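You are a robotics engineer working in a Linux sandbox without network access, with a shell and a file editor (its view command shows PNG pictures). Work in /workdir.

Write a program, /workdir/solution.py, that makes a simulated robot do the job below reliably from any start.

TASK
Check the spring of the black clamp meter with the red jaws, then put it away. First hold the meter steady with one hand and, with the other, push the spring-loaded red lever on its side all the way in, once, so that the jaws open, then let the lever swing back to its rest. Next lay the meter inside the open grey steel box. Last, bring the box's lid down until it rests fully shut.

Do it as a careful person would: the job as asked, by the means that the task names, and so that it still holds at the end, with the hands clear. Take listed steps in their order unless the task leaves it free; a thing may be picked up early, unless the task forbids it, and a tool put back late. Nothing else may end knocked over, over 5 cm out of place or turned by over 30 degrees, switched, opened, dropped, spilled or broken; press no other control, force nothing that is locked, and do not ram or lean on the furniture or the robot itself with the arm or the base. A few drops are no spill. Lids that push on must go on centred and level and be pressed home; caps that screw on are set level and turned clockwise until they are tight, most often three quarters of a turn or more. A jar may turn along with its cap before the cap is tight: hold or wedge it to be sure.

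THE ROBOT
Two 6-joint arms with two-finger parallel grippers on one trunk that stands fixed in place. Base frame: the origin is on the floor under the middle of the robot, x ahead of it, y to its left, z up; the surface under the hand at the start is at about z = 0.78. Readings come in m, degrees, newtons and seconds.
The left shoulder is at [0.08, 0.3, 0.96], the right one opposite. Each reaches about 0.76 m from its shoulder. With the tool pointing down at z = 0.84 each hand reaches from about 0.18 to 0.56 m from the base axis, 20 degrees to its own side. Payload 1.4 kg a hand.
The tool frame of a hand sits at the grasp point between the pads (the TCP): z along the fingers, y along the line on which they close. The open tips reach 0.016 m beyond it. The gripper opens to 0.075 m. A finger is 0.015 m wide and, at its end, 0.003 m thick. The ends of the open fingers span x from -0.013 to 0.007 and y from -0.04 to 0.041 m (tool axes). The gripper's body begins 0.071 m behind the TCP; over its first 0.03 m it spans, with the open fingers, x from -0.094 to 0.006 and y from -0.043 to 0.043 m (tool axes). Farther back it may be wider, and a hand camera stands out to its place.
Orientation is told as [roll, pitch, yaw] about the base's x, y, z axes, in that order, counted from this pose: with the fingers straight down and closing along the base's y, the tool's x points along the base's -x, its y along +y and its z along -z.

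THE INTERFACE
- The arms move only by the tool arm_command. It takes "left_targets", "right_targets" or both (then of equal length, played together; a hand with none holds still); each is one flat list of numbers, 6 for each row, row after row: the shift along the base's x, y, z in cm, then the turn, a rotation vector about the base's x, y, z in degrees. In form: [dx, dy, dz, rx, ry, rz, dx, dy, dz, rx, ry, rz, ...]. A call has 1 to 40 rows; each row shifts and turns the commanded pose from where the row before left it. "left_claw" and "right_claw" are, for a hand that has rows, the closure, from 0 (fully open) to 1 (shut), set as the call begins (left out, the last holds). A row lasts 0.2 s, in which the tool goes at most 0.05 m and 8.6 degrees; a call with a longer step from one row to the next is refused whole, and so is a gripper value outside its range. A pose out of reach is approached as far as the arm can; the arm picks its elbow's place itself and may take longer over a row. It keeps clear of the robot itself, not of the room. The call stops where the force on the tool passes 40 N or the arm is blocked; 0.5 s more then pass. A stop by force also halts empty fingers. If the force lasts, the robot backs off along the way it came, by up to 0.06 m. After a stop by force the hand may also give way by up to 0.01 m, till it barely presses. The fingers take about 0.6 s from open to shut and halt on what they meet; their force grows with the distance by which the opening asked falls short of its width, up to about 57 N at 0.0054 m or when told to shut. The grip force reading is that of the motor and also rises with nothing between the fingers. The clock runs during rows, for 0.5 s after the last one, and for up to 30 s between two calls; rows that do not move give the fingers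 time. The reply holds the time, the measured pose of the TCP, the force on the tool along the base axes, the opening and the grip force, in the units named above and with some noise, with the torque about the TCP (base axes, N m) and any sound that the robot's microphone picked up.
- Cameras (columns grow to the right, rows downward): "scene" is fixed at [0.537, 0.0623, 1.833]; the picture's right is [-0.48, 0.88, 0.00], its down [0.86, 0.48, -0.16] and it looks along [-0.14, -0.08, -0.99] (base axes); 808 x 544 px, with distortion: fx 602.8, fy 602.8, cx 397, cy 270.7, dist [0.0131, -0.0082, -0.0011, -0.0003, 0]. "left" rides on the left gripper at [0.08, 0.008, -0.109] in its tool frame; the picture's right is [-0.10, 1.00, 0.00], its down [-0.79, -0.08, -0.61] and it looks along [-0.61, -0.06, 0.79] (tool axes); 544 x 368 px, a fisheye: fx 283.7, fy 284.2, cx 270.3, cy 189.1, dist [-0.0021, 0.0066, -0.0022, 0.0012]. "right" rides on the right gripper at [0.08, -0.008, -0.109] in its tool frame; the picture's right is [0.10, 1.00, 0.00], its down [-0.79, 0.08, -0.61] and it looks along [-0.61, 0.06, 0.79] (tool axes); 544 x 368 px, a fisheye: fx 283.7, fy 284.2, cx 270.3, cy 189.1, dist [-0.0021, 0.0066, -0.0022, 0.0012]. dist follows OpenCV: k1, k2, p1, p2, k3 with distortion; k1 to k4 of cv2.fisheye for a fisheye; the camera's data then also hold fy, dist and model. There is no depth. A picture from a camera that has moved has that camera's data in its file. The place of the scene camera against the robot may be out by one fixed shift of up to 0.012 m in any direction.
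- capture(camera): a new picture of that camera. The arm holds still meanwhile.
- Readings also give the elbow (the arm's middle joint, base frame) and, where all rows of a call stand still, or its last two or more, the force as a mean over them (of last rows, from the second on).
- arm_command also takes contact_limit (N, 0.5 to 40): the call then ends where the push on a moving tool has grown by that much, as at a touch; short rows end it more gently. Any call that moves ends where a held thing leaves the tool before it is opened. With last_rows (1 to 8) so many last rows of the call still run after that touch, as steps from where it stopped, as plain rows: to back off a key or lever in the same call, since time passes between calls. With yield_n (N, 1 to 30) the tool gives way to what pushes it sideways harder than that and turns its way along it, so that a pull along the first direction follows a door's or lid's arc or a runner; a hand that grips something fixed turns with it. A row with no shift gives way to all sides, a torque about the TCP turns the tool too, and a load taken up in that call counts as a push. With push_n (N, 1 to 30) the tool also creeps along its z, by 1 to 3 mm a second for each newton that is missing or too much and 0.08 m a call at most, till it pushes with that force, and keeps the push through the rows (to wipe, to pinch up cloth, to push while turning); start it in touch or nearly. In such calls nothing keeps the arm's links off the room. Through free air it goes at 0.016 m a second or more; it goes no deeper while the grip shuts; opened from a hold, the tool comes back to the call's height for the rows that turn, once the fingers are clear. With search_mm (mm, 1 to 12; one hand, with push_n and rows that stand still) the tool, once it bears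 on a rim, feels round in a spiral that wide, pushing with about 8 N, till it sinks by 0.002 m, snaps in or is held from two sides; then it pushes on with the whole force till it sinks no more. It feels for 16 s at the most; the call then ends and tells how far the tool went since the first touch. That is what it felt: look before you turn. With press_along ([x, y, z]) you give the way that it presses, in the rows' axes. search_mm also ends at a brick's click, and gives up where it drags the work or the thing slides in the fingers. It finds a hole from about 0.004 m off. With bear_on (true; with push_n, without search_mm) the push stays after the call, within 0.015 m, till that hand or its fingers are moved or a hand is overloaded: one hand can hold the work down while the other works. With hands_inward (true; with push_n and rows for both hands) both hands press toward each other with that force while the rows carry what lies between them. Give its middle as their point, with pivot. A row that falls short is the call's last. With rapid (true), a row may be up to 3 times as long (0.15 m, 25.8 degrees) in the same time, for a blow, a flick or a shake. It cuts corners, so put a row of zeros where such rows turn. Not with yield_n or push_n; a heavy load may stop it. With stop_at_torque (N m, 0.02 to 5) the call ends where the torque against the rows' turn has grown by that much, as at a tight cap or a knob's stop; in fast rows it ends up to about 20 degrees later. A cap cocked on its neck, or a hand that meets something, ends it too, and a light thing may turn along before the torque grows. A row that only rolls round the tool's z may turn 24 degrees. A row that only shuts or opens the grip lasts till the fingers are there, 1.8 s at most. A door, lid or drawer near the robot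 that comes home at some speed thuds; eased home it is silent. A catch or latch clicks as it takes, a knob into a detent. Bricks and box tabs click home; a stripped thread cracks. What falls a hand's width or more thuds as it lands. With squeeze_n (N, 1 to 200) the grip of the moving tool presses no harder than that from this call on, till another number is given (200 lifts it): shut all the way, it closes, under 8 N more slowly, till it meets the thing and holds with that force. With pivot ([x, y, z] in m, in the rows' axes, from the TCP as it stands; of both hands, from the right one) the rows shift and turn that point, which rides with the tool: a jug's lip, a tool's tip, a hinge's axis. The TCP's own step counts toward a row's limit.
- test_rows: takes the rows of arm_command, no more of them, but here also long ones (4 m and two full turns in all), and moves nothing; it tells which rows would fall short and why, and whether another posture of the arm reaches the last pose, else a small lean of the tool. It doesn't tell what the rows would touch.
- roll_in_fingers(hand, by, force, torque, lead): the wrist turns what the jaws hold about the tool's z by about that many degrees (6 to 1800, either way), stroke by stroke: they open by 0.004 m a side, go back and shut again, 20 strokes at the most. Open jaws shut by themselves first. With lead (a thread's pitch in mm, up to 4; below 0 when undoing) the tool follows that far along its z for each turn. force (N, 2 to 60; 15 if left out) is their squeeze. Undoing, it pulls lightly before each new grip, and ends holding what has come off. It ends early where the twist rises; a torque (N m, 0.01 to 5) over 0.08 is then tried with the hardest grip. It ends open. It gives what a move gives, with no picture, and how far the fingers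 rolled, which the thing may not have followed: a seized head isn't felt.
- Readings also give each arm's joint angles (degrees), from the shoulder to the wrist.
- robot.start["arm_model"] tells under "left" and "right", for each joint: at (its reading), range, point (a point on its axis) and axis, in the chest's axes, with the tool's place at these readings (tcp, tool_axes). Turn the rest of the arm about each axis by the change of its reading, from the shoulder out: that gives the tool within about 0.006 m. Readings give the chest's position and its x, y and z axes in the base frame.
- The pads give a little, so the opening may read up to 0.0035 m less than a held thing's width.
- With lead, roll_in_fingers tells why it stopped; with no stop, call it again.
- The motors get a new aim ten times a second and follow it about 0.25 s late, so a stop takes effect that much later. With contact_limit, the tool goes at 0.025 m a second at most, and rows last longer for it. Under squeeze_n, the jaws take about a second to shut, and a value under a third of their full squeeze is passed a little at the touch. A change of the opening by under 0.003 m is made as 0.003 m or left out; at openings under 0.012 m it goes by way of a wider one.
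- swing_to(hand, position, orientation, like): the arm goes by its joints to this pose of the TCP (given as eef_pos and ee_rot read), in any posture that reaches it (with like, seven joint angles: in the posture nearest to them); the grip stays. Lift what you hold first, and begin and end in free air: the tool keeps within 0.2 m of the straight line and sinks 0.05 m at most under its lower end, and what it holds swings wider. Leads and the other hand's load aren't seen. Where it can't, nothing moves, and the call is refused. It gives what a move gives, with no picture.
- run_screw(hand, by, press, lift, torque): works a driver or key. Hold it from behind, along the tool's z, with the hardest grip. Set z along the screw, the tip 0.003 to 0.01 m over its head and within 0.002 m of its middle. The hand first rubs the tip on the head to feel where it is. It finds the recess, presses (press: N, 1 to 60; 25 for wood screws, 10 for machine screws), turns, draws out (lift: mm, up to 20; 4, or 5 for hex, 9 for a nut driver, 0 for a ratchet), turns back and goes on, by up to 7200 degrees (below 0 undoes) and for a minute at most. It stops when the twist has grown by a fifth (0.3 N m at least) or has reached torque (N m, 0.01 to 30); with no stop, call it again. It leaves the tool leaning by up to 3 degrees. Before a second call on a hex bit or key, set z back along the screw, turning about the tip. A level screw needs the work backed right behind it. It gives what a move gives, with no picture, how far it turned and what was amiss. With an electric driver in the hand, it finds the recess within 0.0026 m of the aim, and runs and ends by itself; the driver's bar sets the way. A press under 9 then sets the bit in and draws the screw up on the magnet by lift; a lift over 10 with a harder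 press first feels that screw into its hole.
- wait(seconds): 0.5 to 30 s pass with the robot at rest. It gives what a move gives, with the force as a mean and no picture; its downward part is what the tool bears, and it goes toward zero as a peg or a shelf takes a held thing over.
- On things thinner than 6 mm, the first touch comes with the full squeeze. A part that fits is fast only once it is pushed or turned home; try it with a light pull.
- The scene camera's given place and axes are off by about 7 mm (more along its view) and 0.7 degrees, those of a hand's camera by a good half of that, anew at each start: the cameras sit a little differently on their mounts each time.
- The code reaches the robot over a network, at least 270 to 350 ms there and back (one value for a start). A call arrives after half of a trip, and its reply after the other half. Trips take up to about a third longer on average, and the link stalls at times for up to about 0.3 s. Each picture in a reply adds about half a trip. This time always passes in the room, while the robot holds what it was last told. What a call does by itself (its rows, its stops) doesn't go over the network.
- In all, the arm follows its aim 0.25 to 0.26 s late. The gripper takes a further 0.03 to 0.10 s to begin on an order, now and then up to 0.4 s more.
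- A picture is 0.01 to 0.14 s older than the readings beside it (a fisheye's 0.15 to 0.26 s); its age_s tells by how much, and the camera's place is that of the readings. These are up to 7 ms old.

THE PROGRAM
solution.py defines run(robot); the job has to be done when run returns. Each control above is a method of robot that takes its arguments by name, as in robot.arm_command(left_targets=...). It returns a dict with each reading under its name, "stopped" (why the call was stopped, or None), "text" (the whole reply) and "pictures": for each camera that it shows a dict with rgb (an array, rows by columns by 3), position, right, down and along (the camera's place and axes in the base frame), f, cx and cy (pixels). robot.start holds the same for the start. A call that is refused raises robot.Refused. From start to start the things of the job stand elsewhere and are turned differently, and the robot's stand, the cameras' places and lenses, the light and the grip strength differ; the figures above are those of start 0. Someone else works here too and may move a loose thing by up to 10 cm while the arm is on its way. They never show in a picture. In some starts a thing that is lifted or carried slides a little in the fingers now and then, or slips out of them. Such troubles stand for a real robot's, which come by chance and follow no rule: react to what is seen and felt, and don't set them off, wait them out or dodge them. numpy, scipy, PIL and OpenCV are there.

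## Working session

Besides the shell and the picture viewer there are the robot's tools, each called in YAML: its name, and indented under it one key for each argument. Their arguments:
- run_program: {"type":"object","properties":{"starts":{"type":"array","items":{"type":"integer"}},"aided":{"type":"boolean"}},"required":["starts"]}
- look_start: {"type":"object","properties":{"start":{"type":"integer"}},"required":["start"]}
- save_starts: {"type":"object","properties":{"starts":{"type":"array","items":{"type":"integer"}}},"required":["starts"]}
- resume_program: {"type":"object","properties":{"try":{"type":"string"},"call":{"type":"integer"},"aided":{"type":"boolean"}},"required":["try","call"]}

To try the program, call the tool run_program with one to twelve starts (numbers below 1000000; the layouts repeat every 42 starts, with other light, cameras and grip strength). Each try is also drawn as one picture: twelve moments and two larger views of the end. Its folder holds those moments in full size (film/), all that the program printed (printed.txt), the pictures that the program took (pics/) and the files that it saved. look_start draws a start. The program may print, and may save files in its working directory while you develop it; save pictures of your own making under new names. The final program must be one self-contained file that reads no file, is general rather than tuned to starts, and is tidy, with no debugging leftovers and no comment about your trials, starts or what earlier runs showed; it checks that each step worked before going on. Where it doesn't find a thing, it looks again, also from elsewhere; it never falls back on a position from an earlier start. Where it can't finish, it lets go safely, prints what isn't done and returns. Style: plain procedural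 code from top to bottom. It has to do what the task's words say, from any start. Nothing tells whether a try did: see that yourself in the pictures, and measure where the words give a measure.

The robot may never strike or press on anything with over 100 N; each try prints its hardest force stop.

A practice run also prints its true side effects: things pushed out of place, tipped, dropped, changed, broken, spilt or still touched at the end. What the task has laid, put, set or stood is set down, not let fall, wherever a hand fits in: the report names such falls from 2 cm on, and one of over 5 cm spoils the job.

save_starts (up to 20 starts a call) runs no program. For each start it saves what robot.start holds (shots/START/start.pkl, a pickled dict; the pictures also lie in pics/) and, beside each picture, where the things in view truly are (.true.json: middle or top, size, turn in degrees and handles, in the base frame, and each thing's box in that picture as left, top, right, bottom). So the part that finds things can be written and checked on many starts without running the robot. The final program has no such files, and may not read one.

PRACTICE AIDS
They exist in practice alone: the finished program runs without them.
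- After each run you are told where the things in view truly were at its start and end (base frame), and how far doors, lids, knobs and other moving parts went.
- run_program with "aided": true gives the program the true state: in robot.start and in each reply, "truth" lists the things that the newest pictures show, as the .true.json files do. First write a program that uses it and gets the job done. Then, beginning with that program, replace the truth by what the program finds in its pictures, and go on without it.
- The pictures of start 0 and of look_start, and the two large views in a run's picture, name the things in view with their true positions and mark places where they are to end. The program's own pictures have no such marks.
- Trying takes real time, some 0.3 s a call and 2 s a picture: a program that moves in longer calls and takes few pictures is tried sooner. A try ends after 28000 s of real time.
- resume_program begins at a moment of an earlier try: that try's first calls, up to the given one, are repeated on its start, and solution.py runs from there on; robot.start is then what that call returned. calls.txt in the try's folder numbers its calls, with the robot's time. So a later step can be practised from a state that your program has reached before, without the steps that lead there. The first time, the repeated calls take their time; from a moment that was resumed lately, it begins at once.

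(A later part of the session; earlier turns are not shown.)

View /workdir/runs/068_start423/film.png

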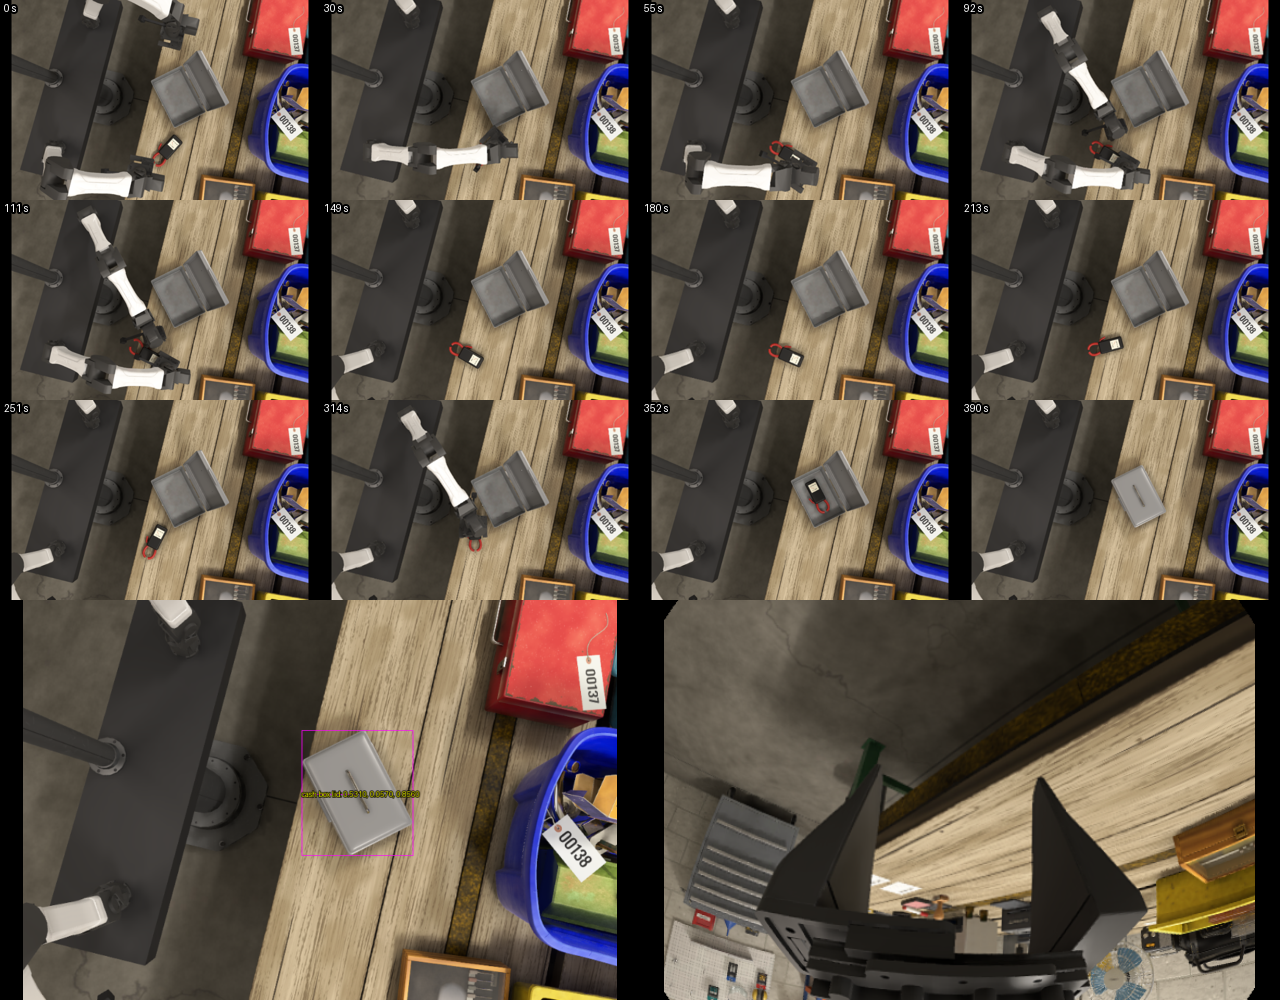

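run_program:
  starts: [522,523,525,526,527,529,531,533,534,536,537,538]

```text
start 522: the program ran to its end; ended at 377 s after 168 calls; force stops 0; side effects: none; picture: runs/069_start522/film.png
truly, at the start (base frame, m): clamp meter middle [0.402, -0.072, 0.795], turned 142.0 degrees; clamp meter jaw lever middle [0.382, -0.023, 0.795], turned to -0.0 degrees (shut 0.0, open 24.0); cash box top [0.543, 0.165, 0.784], turned 89.0 degrees; cash box lid middle [0.413, 0.168, 0.914], turned to 105.0 degrees (shut 0.0, open 105.0); cash box middle [0.543, 0.165, 0.807], turned 89.0 degrees; inner red case latch middle [0.691, 0.426, 0.864], turned to 0.0 degrees (shut 0.0, open 110.0); bit case lid middle [0.764, -0.397, 0.835], turned to -0.0 degrees (shut 0.0, open 100.0); wooden bit case middle [0.76, -0.398, 0.804], turned -83.0 degrees; chrome sleeve middle [0.852, 0.128, 0.809], turned -90.0 degrees; red case lid middle [0.808, 0.558, 0.893], turned to -0.0 degrees (shut 0.0, open 100.0); steel case middle [0.79, 0.558, 0.821], turned -89.0 degrees; lot tag middle [0.884, 0.417, 0.899], its own corners [[0.84, 0.468, 0.9], [0.878, 0.35, 0.899], [0.928, 0.366, 0.899], [0.889, 0.484, 0.9]], 100% lying open; tag string middle [0.823, 0.077, 0.978]; outer red case latch middle [0.686, 0.685, 0.864], turned to 0.0 degrees (shut 0.0, open 110.0); carton end flap middle [0.843, 0.117, 1.03], turned to -0.1 degrees (shut -70.0, open 40.0); grinding point middle [0.826, -0.389, 0.813], turned -83.0 degrees
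truly, at the end (base frame, m): clamp meter middle [0.549, 0.168, 0.799], turned -92.0 degrees; clamp meter jaw lever middle [0.521, 0.123, 0.799], turned to -0.0 degrees (shut 0.0, open 24.0); cash box lid middle [0.546, 0.165, 0.856], turned to -0.0 degrees (shut 0.0, open 105.0); bit case latch middle [0.642, -0.411, 0.825], turned to -0.0 degrees (shut 0.0, open 100.0)
truly, parts that move: clamp meter jaw lever turns from 0 (shut) to 24 (open) degrees: -0 at the start, -0 to 24 on the way, -0 at the end; cash box lid turns from 0 (shut) to 105 (open) degrees: 105 at the start, -0 to 105 on the way, -0 at the end; inner red case latch turns from 0 (shut) to 110 (open) degrees: 0 at the start, 0 to 0 on the way, 0 at the end; bit case lid turns from 0 (shut) to 100 (open) degrees: -0 at the start, -0 to -0 on the way, -0 at the end; red case lid turns from 0 (shut) to 100 (open) degrees: -0 at the start, -0 to -0 on the way, -0 at the end; outer red case latch turns from 0 (shut) to 110 (open) degrees: 0 at the start, 0 to 0 on the way, 0 at the end; carton end flap turns from -70 (shut) to 40 (open) degrees: -0.1 at the start, -0.1 to -0.1 on the way, -0.1 at the end; bit case latch turns from 0 (shut) to 100 (open) degrees: -0 at the start, -0 to -0 on the way, -0 at the end
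Setback: the meter is not where it was
Setback: the meter is not where it was expected
Done: the spring is checked and the meter is shut in the box.

start 523: the program ran to its end; ended at 265 s after 126 calls; force stops 0; side effects: none; picture: runs/069_start523/film.png
truly, at the start (base frame, m): clamp meter middle [0.467, -0.144, 0.795], turned 126.0 degrees; clamp meter jaw lever middle [0.462, -0.092, 0.795], turned to -0.0 degrees (shut 0.0, open 24.0); cash box top [0.502, 0.153, 0.784], turned -101.0 degrees; cash box lid middle [0.63, 0.128, 0.914], turned to 105.0 degrees (shut 0.0, open 105.0); cash box middle [0.502, 0.153, 0.806], turned -101.0 degrees; bit case latch middle [0.692, -0.461, 0.825], turned to -0.0 degrees (shut 0.0, open 100.0); inner red case latch middle [0.741, 0.376, 0.864], turned to 0.0 degrees (shut 0.0, open 110.0); bit case lid middle [0.814, -0.447, 0.835], turned to -0.0 degrees (shut 0.0, open 100.0)
truly, at the end (base frame, m): clamp meter middle [0.506, 0.148, 0.799], turned -101.0 degrees; clamp meter jaw lever middle [0.472, 0.108, 0.799], turned to -0.0 degrees (shut 0.0, open 24.0); cash box lid middle [0.5, 0.154, 0.856], turned to -0.0 degrees (shut 0.0, open 105.0)
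truly, parts that move: clamp meter jaw lever turns from 0 (shut) to 24 (open) degrees: -0 at the start, -0 to 24 on the way, -0 at the end; cash box lid turns from 0 (shut) to 105 (open) degrees: 105 at the start, -0 to 105 on the way, -0 at the end; bit case latch turns from 0 (shut) to 100 (open) degrees: -0 at the start, -0 to -0 on the way, -0 at the end; inner red case latch turns from 0 (shut) to 110 (open) degrees: 0 at the start, 0 to 0 on the way, 0 at the end; bit case lid turns from 0 (shut) to 100 (open) degrees: -0 at the start, -0 to -0 on the way, -0 at the end; carton end flap turns from -70 (shut) to 40 (open) degrees: -0.1 at the start, -0.1 to -0.1 on the way, -0.1 at the end; carton bottom flap turns from -100 (shut) to 30 (open) degrees: 0.1 at the start, 0.1 to 0.1 on the way, 0.1 at the end; carton top flap turns from -60 (shut) to 65 (open) degrees: 0 at the start, 0 to 0 on the way, 0 at the end
Done: the spring is checked and the meter is shut in the box.

start 525: the program ran to its end; ended at 299 s after 148 calls; force stops 0; side effects: none; picture: runs/069_start525/film.png
truly, at the start (base frame, m): clamp meter middle [0.389, -0.3, 0.795], turned 112.0 degrees; clamp meter jaw lever middle [0.396, -0.248, 0.795], turned to -0.0 degrees (shut 0.0, open 24.0); cash box top [0.48, 0.165, 0.784], turned -99.0 degrees; cash box lid middle [0.608, 0.145, 0.914], turned to 105.0 degrees (shut 0.0, open 105.0); cash box middle [0.48, 0.165, 0.806], turned -99.0 degrees; bit case latch middle [0.592, -0.411, 0.825], turned to -0.0 degrees (shut 0.0, open 100.0); inner red case latch middle [0.641, 0.426, 0.864], turned to 0.0 degrees (shut 0.0, open 110.0); bit case lid middle [0.714, -0.397, 0.835], turned to -0.0 degrees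 (shut 0.0, open 100.0); wooden bit case middle [0.71, -0.398, 0.804], turned -83.0 degrees; grinding point middle [0.763, -0.28, 0.813], turned -84.0 degrees; grinding point middle [0.765, -0.298, 0.813], turned -83.0 degrees; grinding point middle [0.768, -0.316, 0.813], turned -83.0 degrees; grinding point middle [0.77, -0.334, 0.813], turned -83.0 degrees; grinding point middle [0.774, -0.371, 0.813], turned -83.0 degrees; grinding point middle [0.776, -0.389, 0.813], turned -83.0 degrees; grinding point middle [0.778, -0.407, 0.813], turned -83.0 degrees
truly, at the end (base frame, m): clamp meter middle [0.479, 0.168, 0.799], turned 81.0 degrees; clamp meter jaw lever middle [0.512, 0.209, 0.799], turned to -0.0 degrees (shut 0.0, open 24.0); cash box lid middle [0.477, 0.166, 0.856], turned to -0.0 degrees (shut 0.0, open 105.0); bit case latch middle [0.592, -0.411, 0.825], turned to -0.0 degrees (shut 0.0, open 100.0); inner red case latch middle [0.641, 0.426, 0.864], turned to 0.0 degrees (shut 0.0, open 110.0)
truly, parts that move: clamp meter jaw lever turns from 0 (shut) to 24 (open) degrees: -0 at the start, -0 to 24 on the way, -0 at the end; cash box lid turns from 0 (shut) to 105 (open) degrees: 105 at the start, -0 to 105 on the way, -0 at the end; bit case latch turns from 0 (shut) to 100 (open) degrees: -0 at the start, -0 to -0 on the way, -0 at the end; inner red case latch turns from 0 (shut) to 110 (open) degrees: 0 at the start, 0 to 0 on the way, 0 at the end; bit case lid turns from 0 (shut) to 100 (open) degrees: -0 at the start, -0 to -0 on the way, -0 at the end; outer red case latch turns from 0 (shut) to 110 (open) degrees: 0 at the start, 0 to 0 on the way, 0 at the end; carton end flap turns from -70 (shut) to 40 (open) degrees: -0.1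 at the start, -0.1 to -0.1 on the way, -0.1 at the end; carton bottom flap turns from -100 (shut) to 30 (open) degrees: 0.1 at the start, 0.1 to 0.1 on the way, 0.1 at the end
Setback: the meter is not where it was
Setback: the robot stopped (stopped in row 6 (left hand): the held thing left the tool; the commanded pose is now the measured one)
Done: the spring is checked and the meter is shut in the box.

start 526: the program ran to its end; ended at 344 s after 151 calls; force stops 0; side effects: none; picture: runs/069_start526/film.png
truly, at the start (base frame, m): clamp meter middle [0.44, -0.259, 0.795], turned 75.0 degrees; clamp meter jaw lever middle [0.477, -0.221, 0.795], turned to -0.0 degrees (shut 0.0, open 24.0); cash box top [0.56, 0.292, 0.784], turned 90.0 degrees; cash box lid middle [0.43, 0.292, 0.914], turned to 105.0 degrees (shut 0.0, open 105.0); cash box middle [0.56, 0.292, 0.806], turned 90.0 degrees; bit case latch middle [0.742, -0.411, 0.825], turned to -0.0 degrees (shut 0.0, open 100.0)
truly, at the end (base frame, m): clamp meter middle [0.567, 0.278, 0.799], turned -80.0 degrees; clamp meter jaw lever middle [0.549, 0.228, 0.799], turned to -0.0 degrees (shut 0.0, open 24.0); cash box lid middle [0.563, 0.292, 0.856], turned to -0.0 degrees (shut 0.0, open 105.0); cash box middle [0.561, 0.292, 0.806], turned 90.0 degrees
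truly, parts that move: clamp meter jaw lever turns from 0 (shut) to 24 (open) degrees: -0 at the start, -0 to 24 on the way, -0 at the end; cash box lid turns from 0 (shut) to 105 (open) degrees: 105 at the start, -0 to 105 on the way, -0 at the end; bit case latch turns from 0 (shut) to 100 (open) degrees: -0 at the start, -0 to -0 on the way, -0 at the end; bit case lid turns from 0 (shut) to 100 (open) degrees: -0 at the start, -0 to -0 on the way, -0 at the end; inner red case latch turns from 0 (shut) to 110 (open) degrees: 0 at the start, 0 to 0 on the way, 0 at the end; red case lid turns from 0 (shut) to 100 (open) degrees: -0 at the start, -0 to -0 on the way, -0 at the end; carton bottom flap turns from -100 (shut) to 30 (open) degrees: 0.1 at the start, 0.1 to 0.1 on the way, 0.1 at the end; carton end flap turns from -70 (shut) to 40 (open) degrees: -0.1 at the start, -0.1 to -0.1 on the way, -0.1 at the end
Setback: the meter is not where it was
Done: the spring is checked and the meter is shut in the box.

start 527: the program ran to its end; ended at 245 s after 119 calls; force stops 0; side effects: none; picture: runs/069_start527/film.png
truly, at the start (base frame, m): clamp meter middle [0.465, -0.07, 0.795], turned 46.0 degrees; clamp meter jaw lever middle [0.516, -0.055, 0.795], turned to -0.0 degrees (shut 0.0, open 24.0); cash box top [0.357, 0.235, 0.784], turned -73.0 degrees; cash box lid middle [0.481, 0.274, 0.914], turned to 105.0 degrees (shut 0.0, open 105.0); cash box middle [0.357, 0.235, 0.806], turned -73.0 degrees; bit case latch middle [0.592, -0.361, 0.825], turned to -0.0 degrees (shut 0.0, open 100.0); bit case lid middle [0.714, -0.347, 0.835], turned to -0.0 degrees (shut 0.0, open 100.0); wooden bit case middle [0.71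, -0.348, 0.804], turned -83.0 degrees; grinding point middle [0.765, -0.248, 0.813], turned -83.0 degrees; grinding point middle [0.768, -0.266, 0.813], turned -83.0 degrees; grinding point middle [0.763, -0.23, 0.813], turned -84.0 degrees; grinding point middle [0.77, -0.284, 0.813], turned -83.0 degrees; grinding point middle [0.774, -0.321, 0.813], turned -83.0 degrees; grinding point middle [0.776, -0.339, 0.813], turned -83.0 degrees; grinding point middle [0.778, -0.357, 0.813], turned -83.0 degrees; inner red case latch middle [0.641, 0.476, 0.864], turned to 0.0 degrees (shut 0.0, open 110.0)
truly, at the end (base frame, m): cash box lid middle [0.355, 0.234, 0.856], turned to -0.0 degrees (shut 0.0, open 105.0); cash box middle [0.357, 0.235, 0.806], turned -73.0 degrees; inner red case latch middle [0.641, 0.476, 0.864], turned to 0.0 degrees (shut 0.0, open 110.0); bit case latch middle [0.592, -0.361, 0.825], turned to -0.0 degrees (shut 0.0, open 100.0); outer red case latch middle [0.636, 0.735, 0.864], turned to 0.0 degrees (shut 0.0, open 110.0)
truly, parts that move: clamp meter jaw lever turns from 0 (shut) to 24 (open) degrees: -0 at the start, -0 to 24 on the way, -0 at the end; cash box lid turns from 0 (shut) to 105 (open) degrees: 105 at the start, -0 to 105 on the way, -0 at the end; bit case latch turns from 0 (shut) to 100 (open) degrees: -0 at the start, -0 to -0 on the way, -0 at the end; bit case lid turns from 0 (shut) to 100 (open) degrees: -0 at the start, -0 to -0 on the way, -0 at the end; inner red case latch turns from 0 (shut) to 110 (open) degrees: 0 at the start, 0 to 0 on the way, 0 at the end; outer red case latch turns from 0 (shut) to 110 (open) degrees: 0 at the start, 0 to 0 on the way, 0 at the end; carton end flap turns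 from -70 (shut) to 40 (open) degrees: -0.1 at the start, -0.1 to -0.1 on the way, -0.1 at the end; carton bottom flap turns from -100 (shut) to 30 (open) degrees: 0.1 at the start, 0.1 to 0.1 on the way, 0.1 at the end
Done: the spring is checked and the meter is shut in the box.

start 529: the program ran to its end; ended at 313 s after 165 calls; force stops 0; side effects: none; picture: runs/069_start529/film.png
truly, at the start (base frame, m): clamp meter middle [0.516, -0.189, 0.795], turned 18.0 degrees; clamp meter jaw lever middle [0.568, -0.2, 0.795], turned to -0.0 degrees (shut 0.0, open 24.0); cash box top [0.56, 0.208, 0.784], turned 148.0 degrees; cash box lid middle [0.49, 0.098, 0.914], turned to 105.0 degrees (shut 0.0, open 105.0); cash box middle [0.56, 0.208, 0.806], turned 148.0 degrees; bit case latch middle [0.742, -0.411, 0.825], turned to -0.0 degrees (shut 0.0, open 100.0)
truly, at the end (base frame, m): clamp meter middle [0.562, 0.207, 0.799], turned -33.0 degrees; cash box lid middle [0.561, 0.21, 0.856], turned to -0.0 degrees (shut 0.0, open 105.0)
truly, parts that move: clamp meter jaw lever turns from 0 (shut) to 24 (open) degrees: -0 at the start, -0 to 24 on the way, -0 at the end; cash box lid turns from 0 (shut) to 105 (open) degrees: 105 at the start, -0 to 105 on the way, -0 at the end; bit case latch turns from 0 (shut) to 100 (open) degrees: -0 at the start, -0 to -0 on the way, -0 at the end; bit case lid turns from 0 (shut) to 100 (open) degrees: -0 at the start, -0 to -0 on the way, -0 at the end; inner red case latch turns from 0 (shut) to 110 (open) degrees: 0 at the start, 0 to 0 on the way, 0 at the end; carton end flap turns from -70 (shut) to 40 (open) degrees: -0.1 at the start, -0.1 to -0.1 on the way, -0.1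 at the end; carton bottom flap turns from -100 (shut) to 30 (open) degrees: 0.1 at the start, 0.1 to 0.1 on the way, 0.1 at the end
Setback: the meter is not where it was expected
Done: the spring is checked and the meter is shut in the box.

start 531: the program ran to its end; ended at 313 s after 149 calls; force stops 0; side effects: none; picture: runs/069_start531/film.png
truly, at the start (base frame, m): clamp meter middle [0.55, -0.214, 0.795], turned -59.0 degrees; clamp meter jaw lever middle [0.551, -0.267, 0.795], turned to -0.0 degrees (shut 0.0, open 24.0); cash box top [0.552, 0.168, 0.784], turned 5.0 degrees; cash box lid middle [0.542, 0.298, 0.914], turned to 105.0 degrees (shut 0.0, open 105.0); cash box middle [0.552, 0.168, 0.806], turned 5.0 degrees; bit case latch middle [0.692, -0.461, 0.825], turned to -0.0 degrees (shut 0.0, open 100.0); inner red case latch middle [0.741, 0.376, 0.864], turned to 0.0 degrees (shut 0.0, open 110.0); bit case lid middle [0.814, -0.447, 0.835], turned to -0.0 degrees (shut 0.0, open 100.0)
truly, at the end (base frame, m): clamp meter middle [0.554, 0.169, 0.799], turned 4.0 degrees; cash box lid middle [0.552, 0.166, 0.856], turned to -0.0 degrees (shut 0.0, open 105.0)
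truly, parts that move: clamp meter jaw lever turns from 0 (shut) to 24 (open) degrees: -0 at the start, -0 to 24 on the way, -0 at the end; cash box lid turns from 0 (shut) to 105 (open) degrees: 105 at the start, -0 to 105 on the way, -0 at the end; bit case latch turns from 0 (shut) to 100 (open) degrees: -0 at the start, -0 to -0 on the way, -0 at the end; inner red case latch turns from 0 (shut) to 110 (open) degrees: 0 at the start, 0 to 0 on the way, 0 at the end; bit case lid turns from 0 (shut) to 100 (open) degrees: -0 at the start, -0 to -0 on the way, -0 at the end; carton end flap turns from -70 (shut) to 40 (open) degrees: -0.1 at the start, -0.1 to -0.1 on the way, -0.1 at the end; carton bottom flap turns from -100 (shut) to 30 (open) degrees: 0.1 at the start, 0.1 to 0.1 on the way, 0.1 at the end
Setback: the meter is not where it was
Done: the spring is checked and the meter is shut in the box.

start 533: the program ran to its end; ended at 245 s after 119 calls; force stops 0; side effects: none; picture: runs/069_start533/film.png
truly, at the start (base frame, m): clamp meter middle [0.526, -0.148, 0.795], turned 174.0 degrees; clamp meter jaw lever middle [0.483, -0.117, 0.795], turned to -0.0 degrees (shut 0.0, open 24.0); cash box top [0.49, 0.185, 0.784], turned -6.0 degrees; cash box lid middle [0.503, 0.314, 0.914], turned to 105.0 degrees (shut 0.0, open 105.0); cash box middle [0.49, 0.185, 0.806], turned -6.0 degrees; bit case latch middle [0.642, -0.461, 0.825], turned to -0.0 degrees (shut 0.0, open 100.0); inner red case latch middle [0.691, 0.376, 0.864], turned to 0.0 degrees (shut 0.0, open 110.0); bit case lid middle [0.764, -0.447, 0.835], turned to -0.0 degrees (shut 0.0, open 100.0); wooden bit case middle [0.76, -0.448, 0.804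], turned -83.0 degrees; grinding point middle [0.826, -0.439, 0.813], turned -83.0 degrees
truly, at the end (base frame, m): clamp meter middle [0.485, 0.183, 0.799], turned 174.0 degrees; clamp meter jaw lever middle [0.442, 0.214, 0.799], turned to -0.0 degrees (shut 0.0, open 24.0); cash box lid middle [0.49, 0.183, 0.856], turned to -0.0 degrees (shut 0.0, open 105.0); bit case latch middle [0.642, -0.461, 0.825], turned to -0.0 degrees (shut 0.0, open 100.0)
truly, parts that move: clamp meter jaw lever turns from 0 (shut) to 24 (open) degrees: -0 at the start, -0 to 24 on the way, -0 at the end; cash box lid turns from 0 (shut) to 105 (open) degrees: 105 at the start, -0 to 105 on the way, -0 at the end; bit case latch turns from 0 (shut) to 100 (open) degrees: -0 at the start, -0 to -0 on the way, -0 at the end; inner red case latch turns from 0 (shut) to 110 (open) degrees: 0 at the start, 0 to 0 on the way, 0 at the end; bit case lid turns from 0 (shut) to 100 (open) degrees: -0 at the start, -0 to -0 on the way, -0 at the end; red case lid turns from 0 (shut) to 100 (open) degrees: -0 at the start, -0 to -0 on the way, -0 at the end; outer red case latch turns from 0 (shut) to 110 (open) degrees: 0 at the start, 0 to 0 on the way, 0 at the end
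Done: the spring is checked and the meter is shut in the box.

start 534: the program ran to its end; ended at 250 s after 126 calls; force stops 0; side effects: none; picture: runs/069_start534/film.png
truly, at the start (base frame, m): clamp meter middle [0.41, -0.097, 0.795], turned 57.0 degrees; clamp meter jaw lever middle [0.457, -0.073, 0.795], turned to -0.0 degrees (shut 0.0, open 24.0); cash box top [0.543, 0.159, 0.784], turned -35.0 degrees; cash box lid middle [0.617, 0.266, 0.914], turned to 105.0 degrees (shut 0.0, open 105.0); cash box middle [0.543, 0.159, 0.806], turned -35.0 degrees; bit case latch middle [0.642, -0.411, 0.825], turned to -0.0 degrees (shut 0.0, open 100.0); inner red case latch middle [0.691, 0.426, 0.864], turned to 0.0 degrees (shut 0.0, open 110.0); bit case lid middle [0.764, -0.397, 0.835], turned to -0.0 degrees (shut 0.0, open 100.0); wooden bit case middle [0.76, -0.398, 0.804], turned -83.0 degrees; grinding point middle [0.813, -0.28, 0.813], turned -84.0 degrees; grinding point middle [0.815, -0.298, 0.813], turned -83.0 degrees; grinding point middle [0.818, -0.316, 0.813], turned -83.0 degrees; grinding point middle [0.82, -0.334, 0.813], turned -83.0 degrees; grinding point middle [0.824, -0.371, 0.813], turned -83.0 degrees; grinding point middle [0.826, -0.389, 0.813], turned -83.0 degrees; grinding point middle [0.828, -0.407, 0.813], turned -83.0 degrees
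truly, at the end (base frame, m): clamp meter middle [0.541, 0.161, 0.799], turned -35.0 degrees; cash box lid middle [0.542, 0.157, 0.856], turned to -0.0 degrees (shut 0.0, open 105.0); bit case latch middle [0.642, -0.411, 0.825], turned to -0.0 degrees (shut 0.0, open 100.0)
truly, parts that move: clamp meter jaw lever turns from 0 (shut) to 24 (open) degrees: -0 at the start, -0 to 24 on the way, -0 at the end; cash box lid turns from 0 (shut) to 105 (open) degrees: 105 at the start, -0 to 105 on the way, -0 at the end; bit case latch turns from 0 (shut) to 100 (open) degrees: -0 at the start, -0 to -0 on the way, -0 at the end; inner red case latch turns from 0 (shut) to 110 (open) degrees: 0 at the start, 0 to 0 on the way, 0 at the end; bit case lid turns from 0 (shut) to 100 (open) degrees: -0 at the start, -0 to -0 on the way, -0 at the end; carton bottom flap turns from -100 (shut) to 30 (open) degrees: 0.1 at the start, 0.1 to 0.1 on the way, 0.1 at the end; carton end flap turns from -70 (shut) to 40 (open) degrees: -0.1 at the start, -0.1 to -0.1 on the way, -0.1 at the end; carton top flap turns from -60 (shut) to 65 (open) degrees: 0 at the start, 0 to 0 on the way, 0 at the end
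Done: the spring is checked and the meter is shut in the box.

start 536: the program ran to its end; ended at 282 s after 129 calls; force stops 0; side effects: none; picture: runs/069_start536/film.png
truly, at the start (base frame, m): clamp meter middle [0.415, -0.179, 0.795], turned -76.0 degrees; clamp meter jaw lever middle [0.401, -0.23, 0.795], turned to -0.0 degrees (shut 0.0, open 24.0); cash box top [0.479, 0.177, 0.784], turned 90.0 degrees; cash box lid middle [0.349, 0.177, 0.914], turned to 105.0 degrees (shut 0.0, open 105.0); cash box middle [0.479, 0.177, 0.806], turned 90.0 degrees; bit case latch middle [0.642, -0.311, 0.825], turned to -0.0 degrees (shut 0.0, open 100.0); bit case lid middle [0.764, -0.297, 0.835], turned to -0.0 degrees (shut 0.0, open 100.0); inner red case latch middle [0.691, 0.526, 0.864], turned to 0.0 degrees (shut 0.0, open 110.0); wooden bit case middle [0.76, -0.298, 0.804], turned -83.0 degrees; grinding point middle [0.82, -0.234, 0.813], turned -83.0 degrees; grinding point middle [0.824, -0.271, 0.813], turned -83.0 degrees; grinding point middle [0.818, -0.216, 0.813], turned -83.0 degrees; grinding point middle [0.815, -0.198, 0.813], turned -83.0 degrees; grinding point middle [0.813, -0.18, 0.813], turned -84.0 degrees
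truly, at the end (base frame, m): clamp meter middle [0.48, 0.177, 0.799], turned 89.0 degrees; clamp meter jaw lever middle [0.507, 0.223, 0.799], turned to -0.0 degrees (shut 0.0, open 24.0); cash box lid middle [0.481, 0.177, 0.856], turned to -0.0 degrees (shut 0.0, open 105.0)
truly, parts that move: clamp meter jaw lever turns from 0 (shut) to 24 (open) degrees: -0 at the start, -0 to 24 on the way, -0 at the end; cash box lid turns from 0 (shut) to 105 (open) degrees: 105 at the start, -0 to 105 on the way, -0 at the end; bit case latch turns from 0 (shut) to 100 (open) degrees: -0 at the start, -0 to -0 on the way, -0 at the end; bit case lid turns from 0 (shut) to 100 (open) degrees: -0 at the start, -0 to -0 on the way, -0 at the end; inner red case latch turns from 0 (shut) to 110 (open) degrees: 0 at the start, 0 to 0 on the way, 0 at the end
Setback: the meter is not where it was
Setback: the meter is not where it was expected
Done: the spring is checked and the meter is shut in the box.

start 537: the program ran to its end; ended at 280 s after 137 calls; force stops 0; side effects: none; picture: runs/069_start537/film.png
truly, at the start (base frame, m): clamp meter middle [0.526, -0.249, 0.795], turned -55.0 degrees; clamp meter jaw lever middle [0.53, -0.301, 0.795], turned to -0.0 degrees (shut 0.0, open 24.0); cash box top [0.467, 0.142, 0.784], turned -161.0 degrees; cash box lid middle [0.509, 0.019, 0.914], turned to 105.0 degrees (shut 0.0, open 105.0); cash box middle [0.467, 0.142, 0.806], turned -161.0 degrees; bit case latch middle [0.692, -0.411, 0.825], turned to -0.0 degrees (shut 0.0, open 100.0); inner red case latch middle [0.741, 0.426, 0.864], turned to 0.0 degrees (shut 0.0, open 110.0); bit case lid middle [0.814, -0.397, 0.835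], turned to -0.0 degrees (shut 0.0, open 100.0); wooden bit case middle [0.81, -0.398, 0.804], turned -83.0 degrees
truly, at the end (base frame, m): clamp meter middle [0.469, 0.15, 0.799], turned 19.0 degrees; clamp meter jaw lever middle [0.521, 0.14, 0.799], turned to -0.0 degrees (shut 0.0, open 24.0); cash box lid middle [0.466, 0.144, 0.856], turned to -0.0 degrees (shut 0.0, open 105.0)
truly, parts that move: clamp meter jaw lever turns from 0 (shut) to 24 (open) degrees: -0 at the start, -0 to 24 on the way, -0 at the end; cash box lid turns from 0 (shut) to 105 (open) degrees: 105 at the start, -0 to 105 on the way, -0 at the end; bit case latch turns from 0 (shut) to 100 (open) degrees: -0 at the start, -0 to -0 on the way, -0 at the end; inner red case latch turns from 0 (shut) to 110 (open) degrees: 0 at the start, 0 to 0 on the way, 0 at the end; bit case lid turns from 0 (shut) to 100 (open) degrees: -0 at the start, -0 to -0 on the way, -0 at the end; carton end flap turns from -70 (shut) to 40 (open) degrees: -0.1 at the start, -0.1 to -0.1 on the way, -0.1 at the end
Setback: the meter is not where it was expected
Done: the spring is checked and the meter is shut in the box.

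start 538: the program ran to its end; ended at 240 s after 114 calls; force stops 0; side effects: none; picture: runs/069_start538/film.png
truly, at the start (base frame, m): clamp meter middle [0.322, -0.232, 0.795], turned 18.0 degrees; clamp meter jaw lever middle [0.374, -0.243, 0.795], turned to -0.0 degrees (shut 0.0, open 24.0); cash box top [0.51, 0.09, 0.784], turned -30.0 degrees; cash box lid middle [0.574, 0.203, 0.914], turned to 105.0 degrees (shut 0.0, open 105.0); bit case latch middle [0.592, -0.411, 0.825], turned to -0.0 degrees (shut 0.0, open 100.0); cash box middle [0.51, 0.09, 0.806], turned -30.0 degrees; bit case lid middle [0.714, -0.397, 0.835], turned to -0.0 degrees (shut 0.0, open 100.0); wooden bit case middle [0.71, -0.398, 0.804], turned -83.0 degrees; inner red case latch middle [0.641, 0.426, 0.864], turned to 0.0 degrees (shut 0.0, open 110.0); grinding point middle [0.763, -0.28, 0.813], turned -84.0 degrees; grinding point middle [0.765, -0.298, 0.813], turned -83.0 degrees; grinding point middle [0.768, -0.316, 0.813], turned -83.0 degrees; grinding point middle [0.77, -0.334, 0.813], turned -83.0 degrees; grinding point middle [0.774, -0.371, 0.813], turned -83.0 degrees; grinding point middle [0.776, -0.389, 0.813], turned -83.0 degrees; grinding point middle [0.778, -0.407, 0.813], turned -83.0 degrees
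truly, at the end (base frame, m): clamp meter middle [0.511, 0.093, 0.799], turned -30.0 degrees; cash box lid middle [0.509, 0.088, 0.856], turned to -0.0 degrees (shut 0.0, open 105.0); bit case latch middle [0.592, -0.411, 0.825], turned to -0.0 degrees (shut 0.0, open 100.0); outer red case latch middle [0.636, 0.685, 0.864], turned to 0.0 degrees (shut 0.0, open 110.0); inner red case latch middle [0.641, 0.426, 0.864], turned to 0.0 degrees (shut 0.0, open 110.0)
truly, parts that move: clamp meter jaw lever turns from 0 (shut) to 24 (open) degrees: -0 at the start, -0 to 24 on the way, -0 at the end; cash box lid turns from 0 (shut) to 105 (open) degrees: 105 at the start, -0 to 105 on the way, -0 at the end; bit case latch turns from 0 (shut) to 100 (open) degrees: -0 at the start, -0 to -0 on the way, -0 at the end; bit case lid turns from 0 (shut) to 100 (open) degrees: -0 at the start, -0 to -0 on the way, -0 at the end; inner red case latch turns from 0 (shut) to 110 (open) degrees: 0 at the start, 0 to 0 on the way, 0 at the end; outer red case latch turns from 0 (shut) to 110 (open) degrees: 0 at the start, 0 to 0 on the way, 0 at the end; carton end flap turns from -70 (shut) to 40 (open) degrees: -0.1 at the start, -0.1 to -0.1 on the way, -0.1 at the end; carton bottom flap turns from -100 (shut) to 30 (open) degrees: 0.1 at the start, 0.1 to 0.1 on the way, 0.1 at the end
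Done: the spring is checked and the meter is shut in the box.
```

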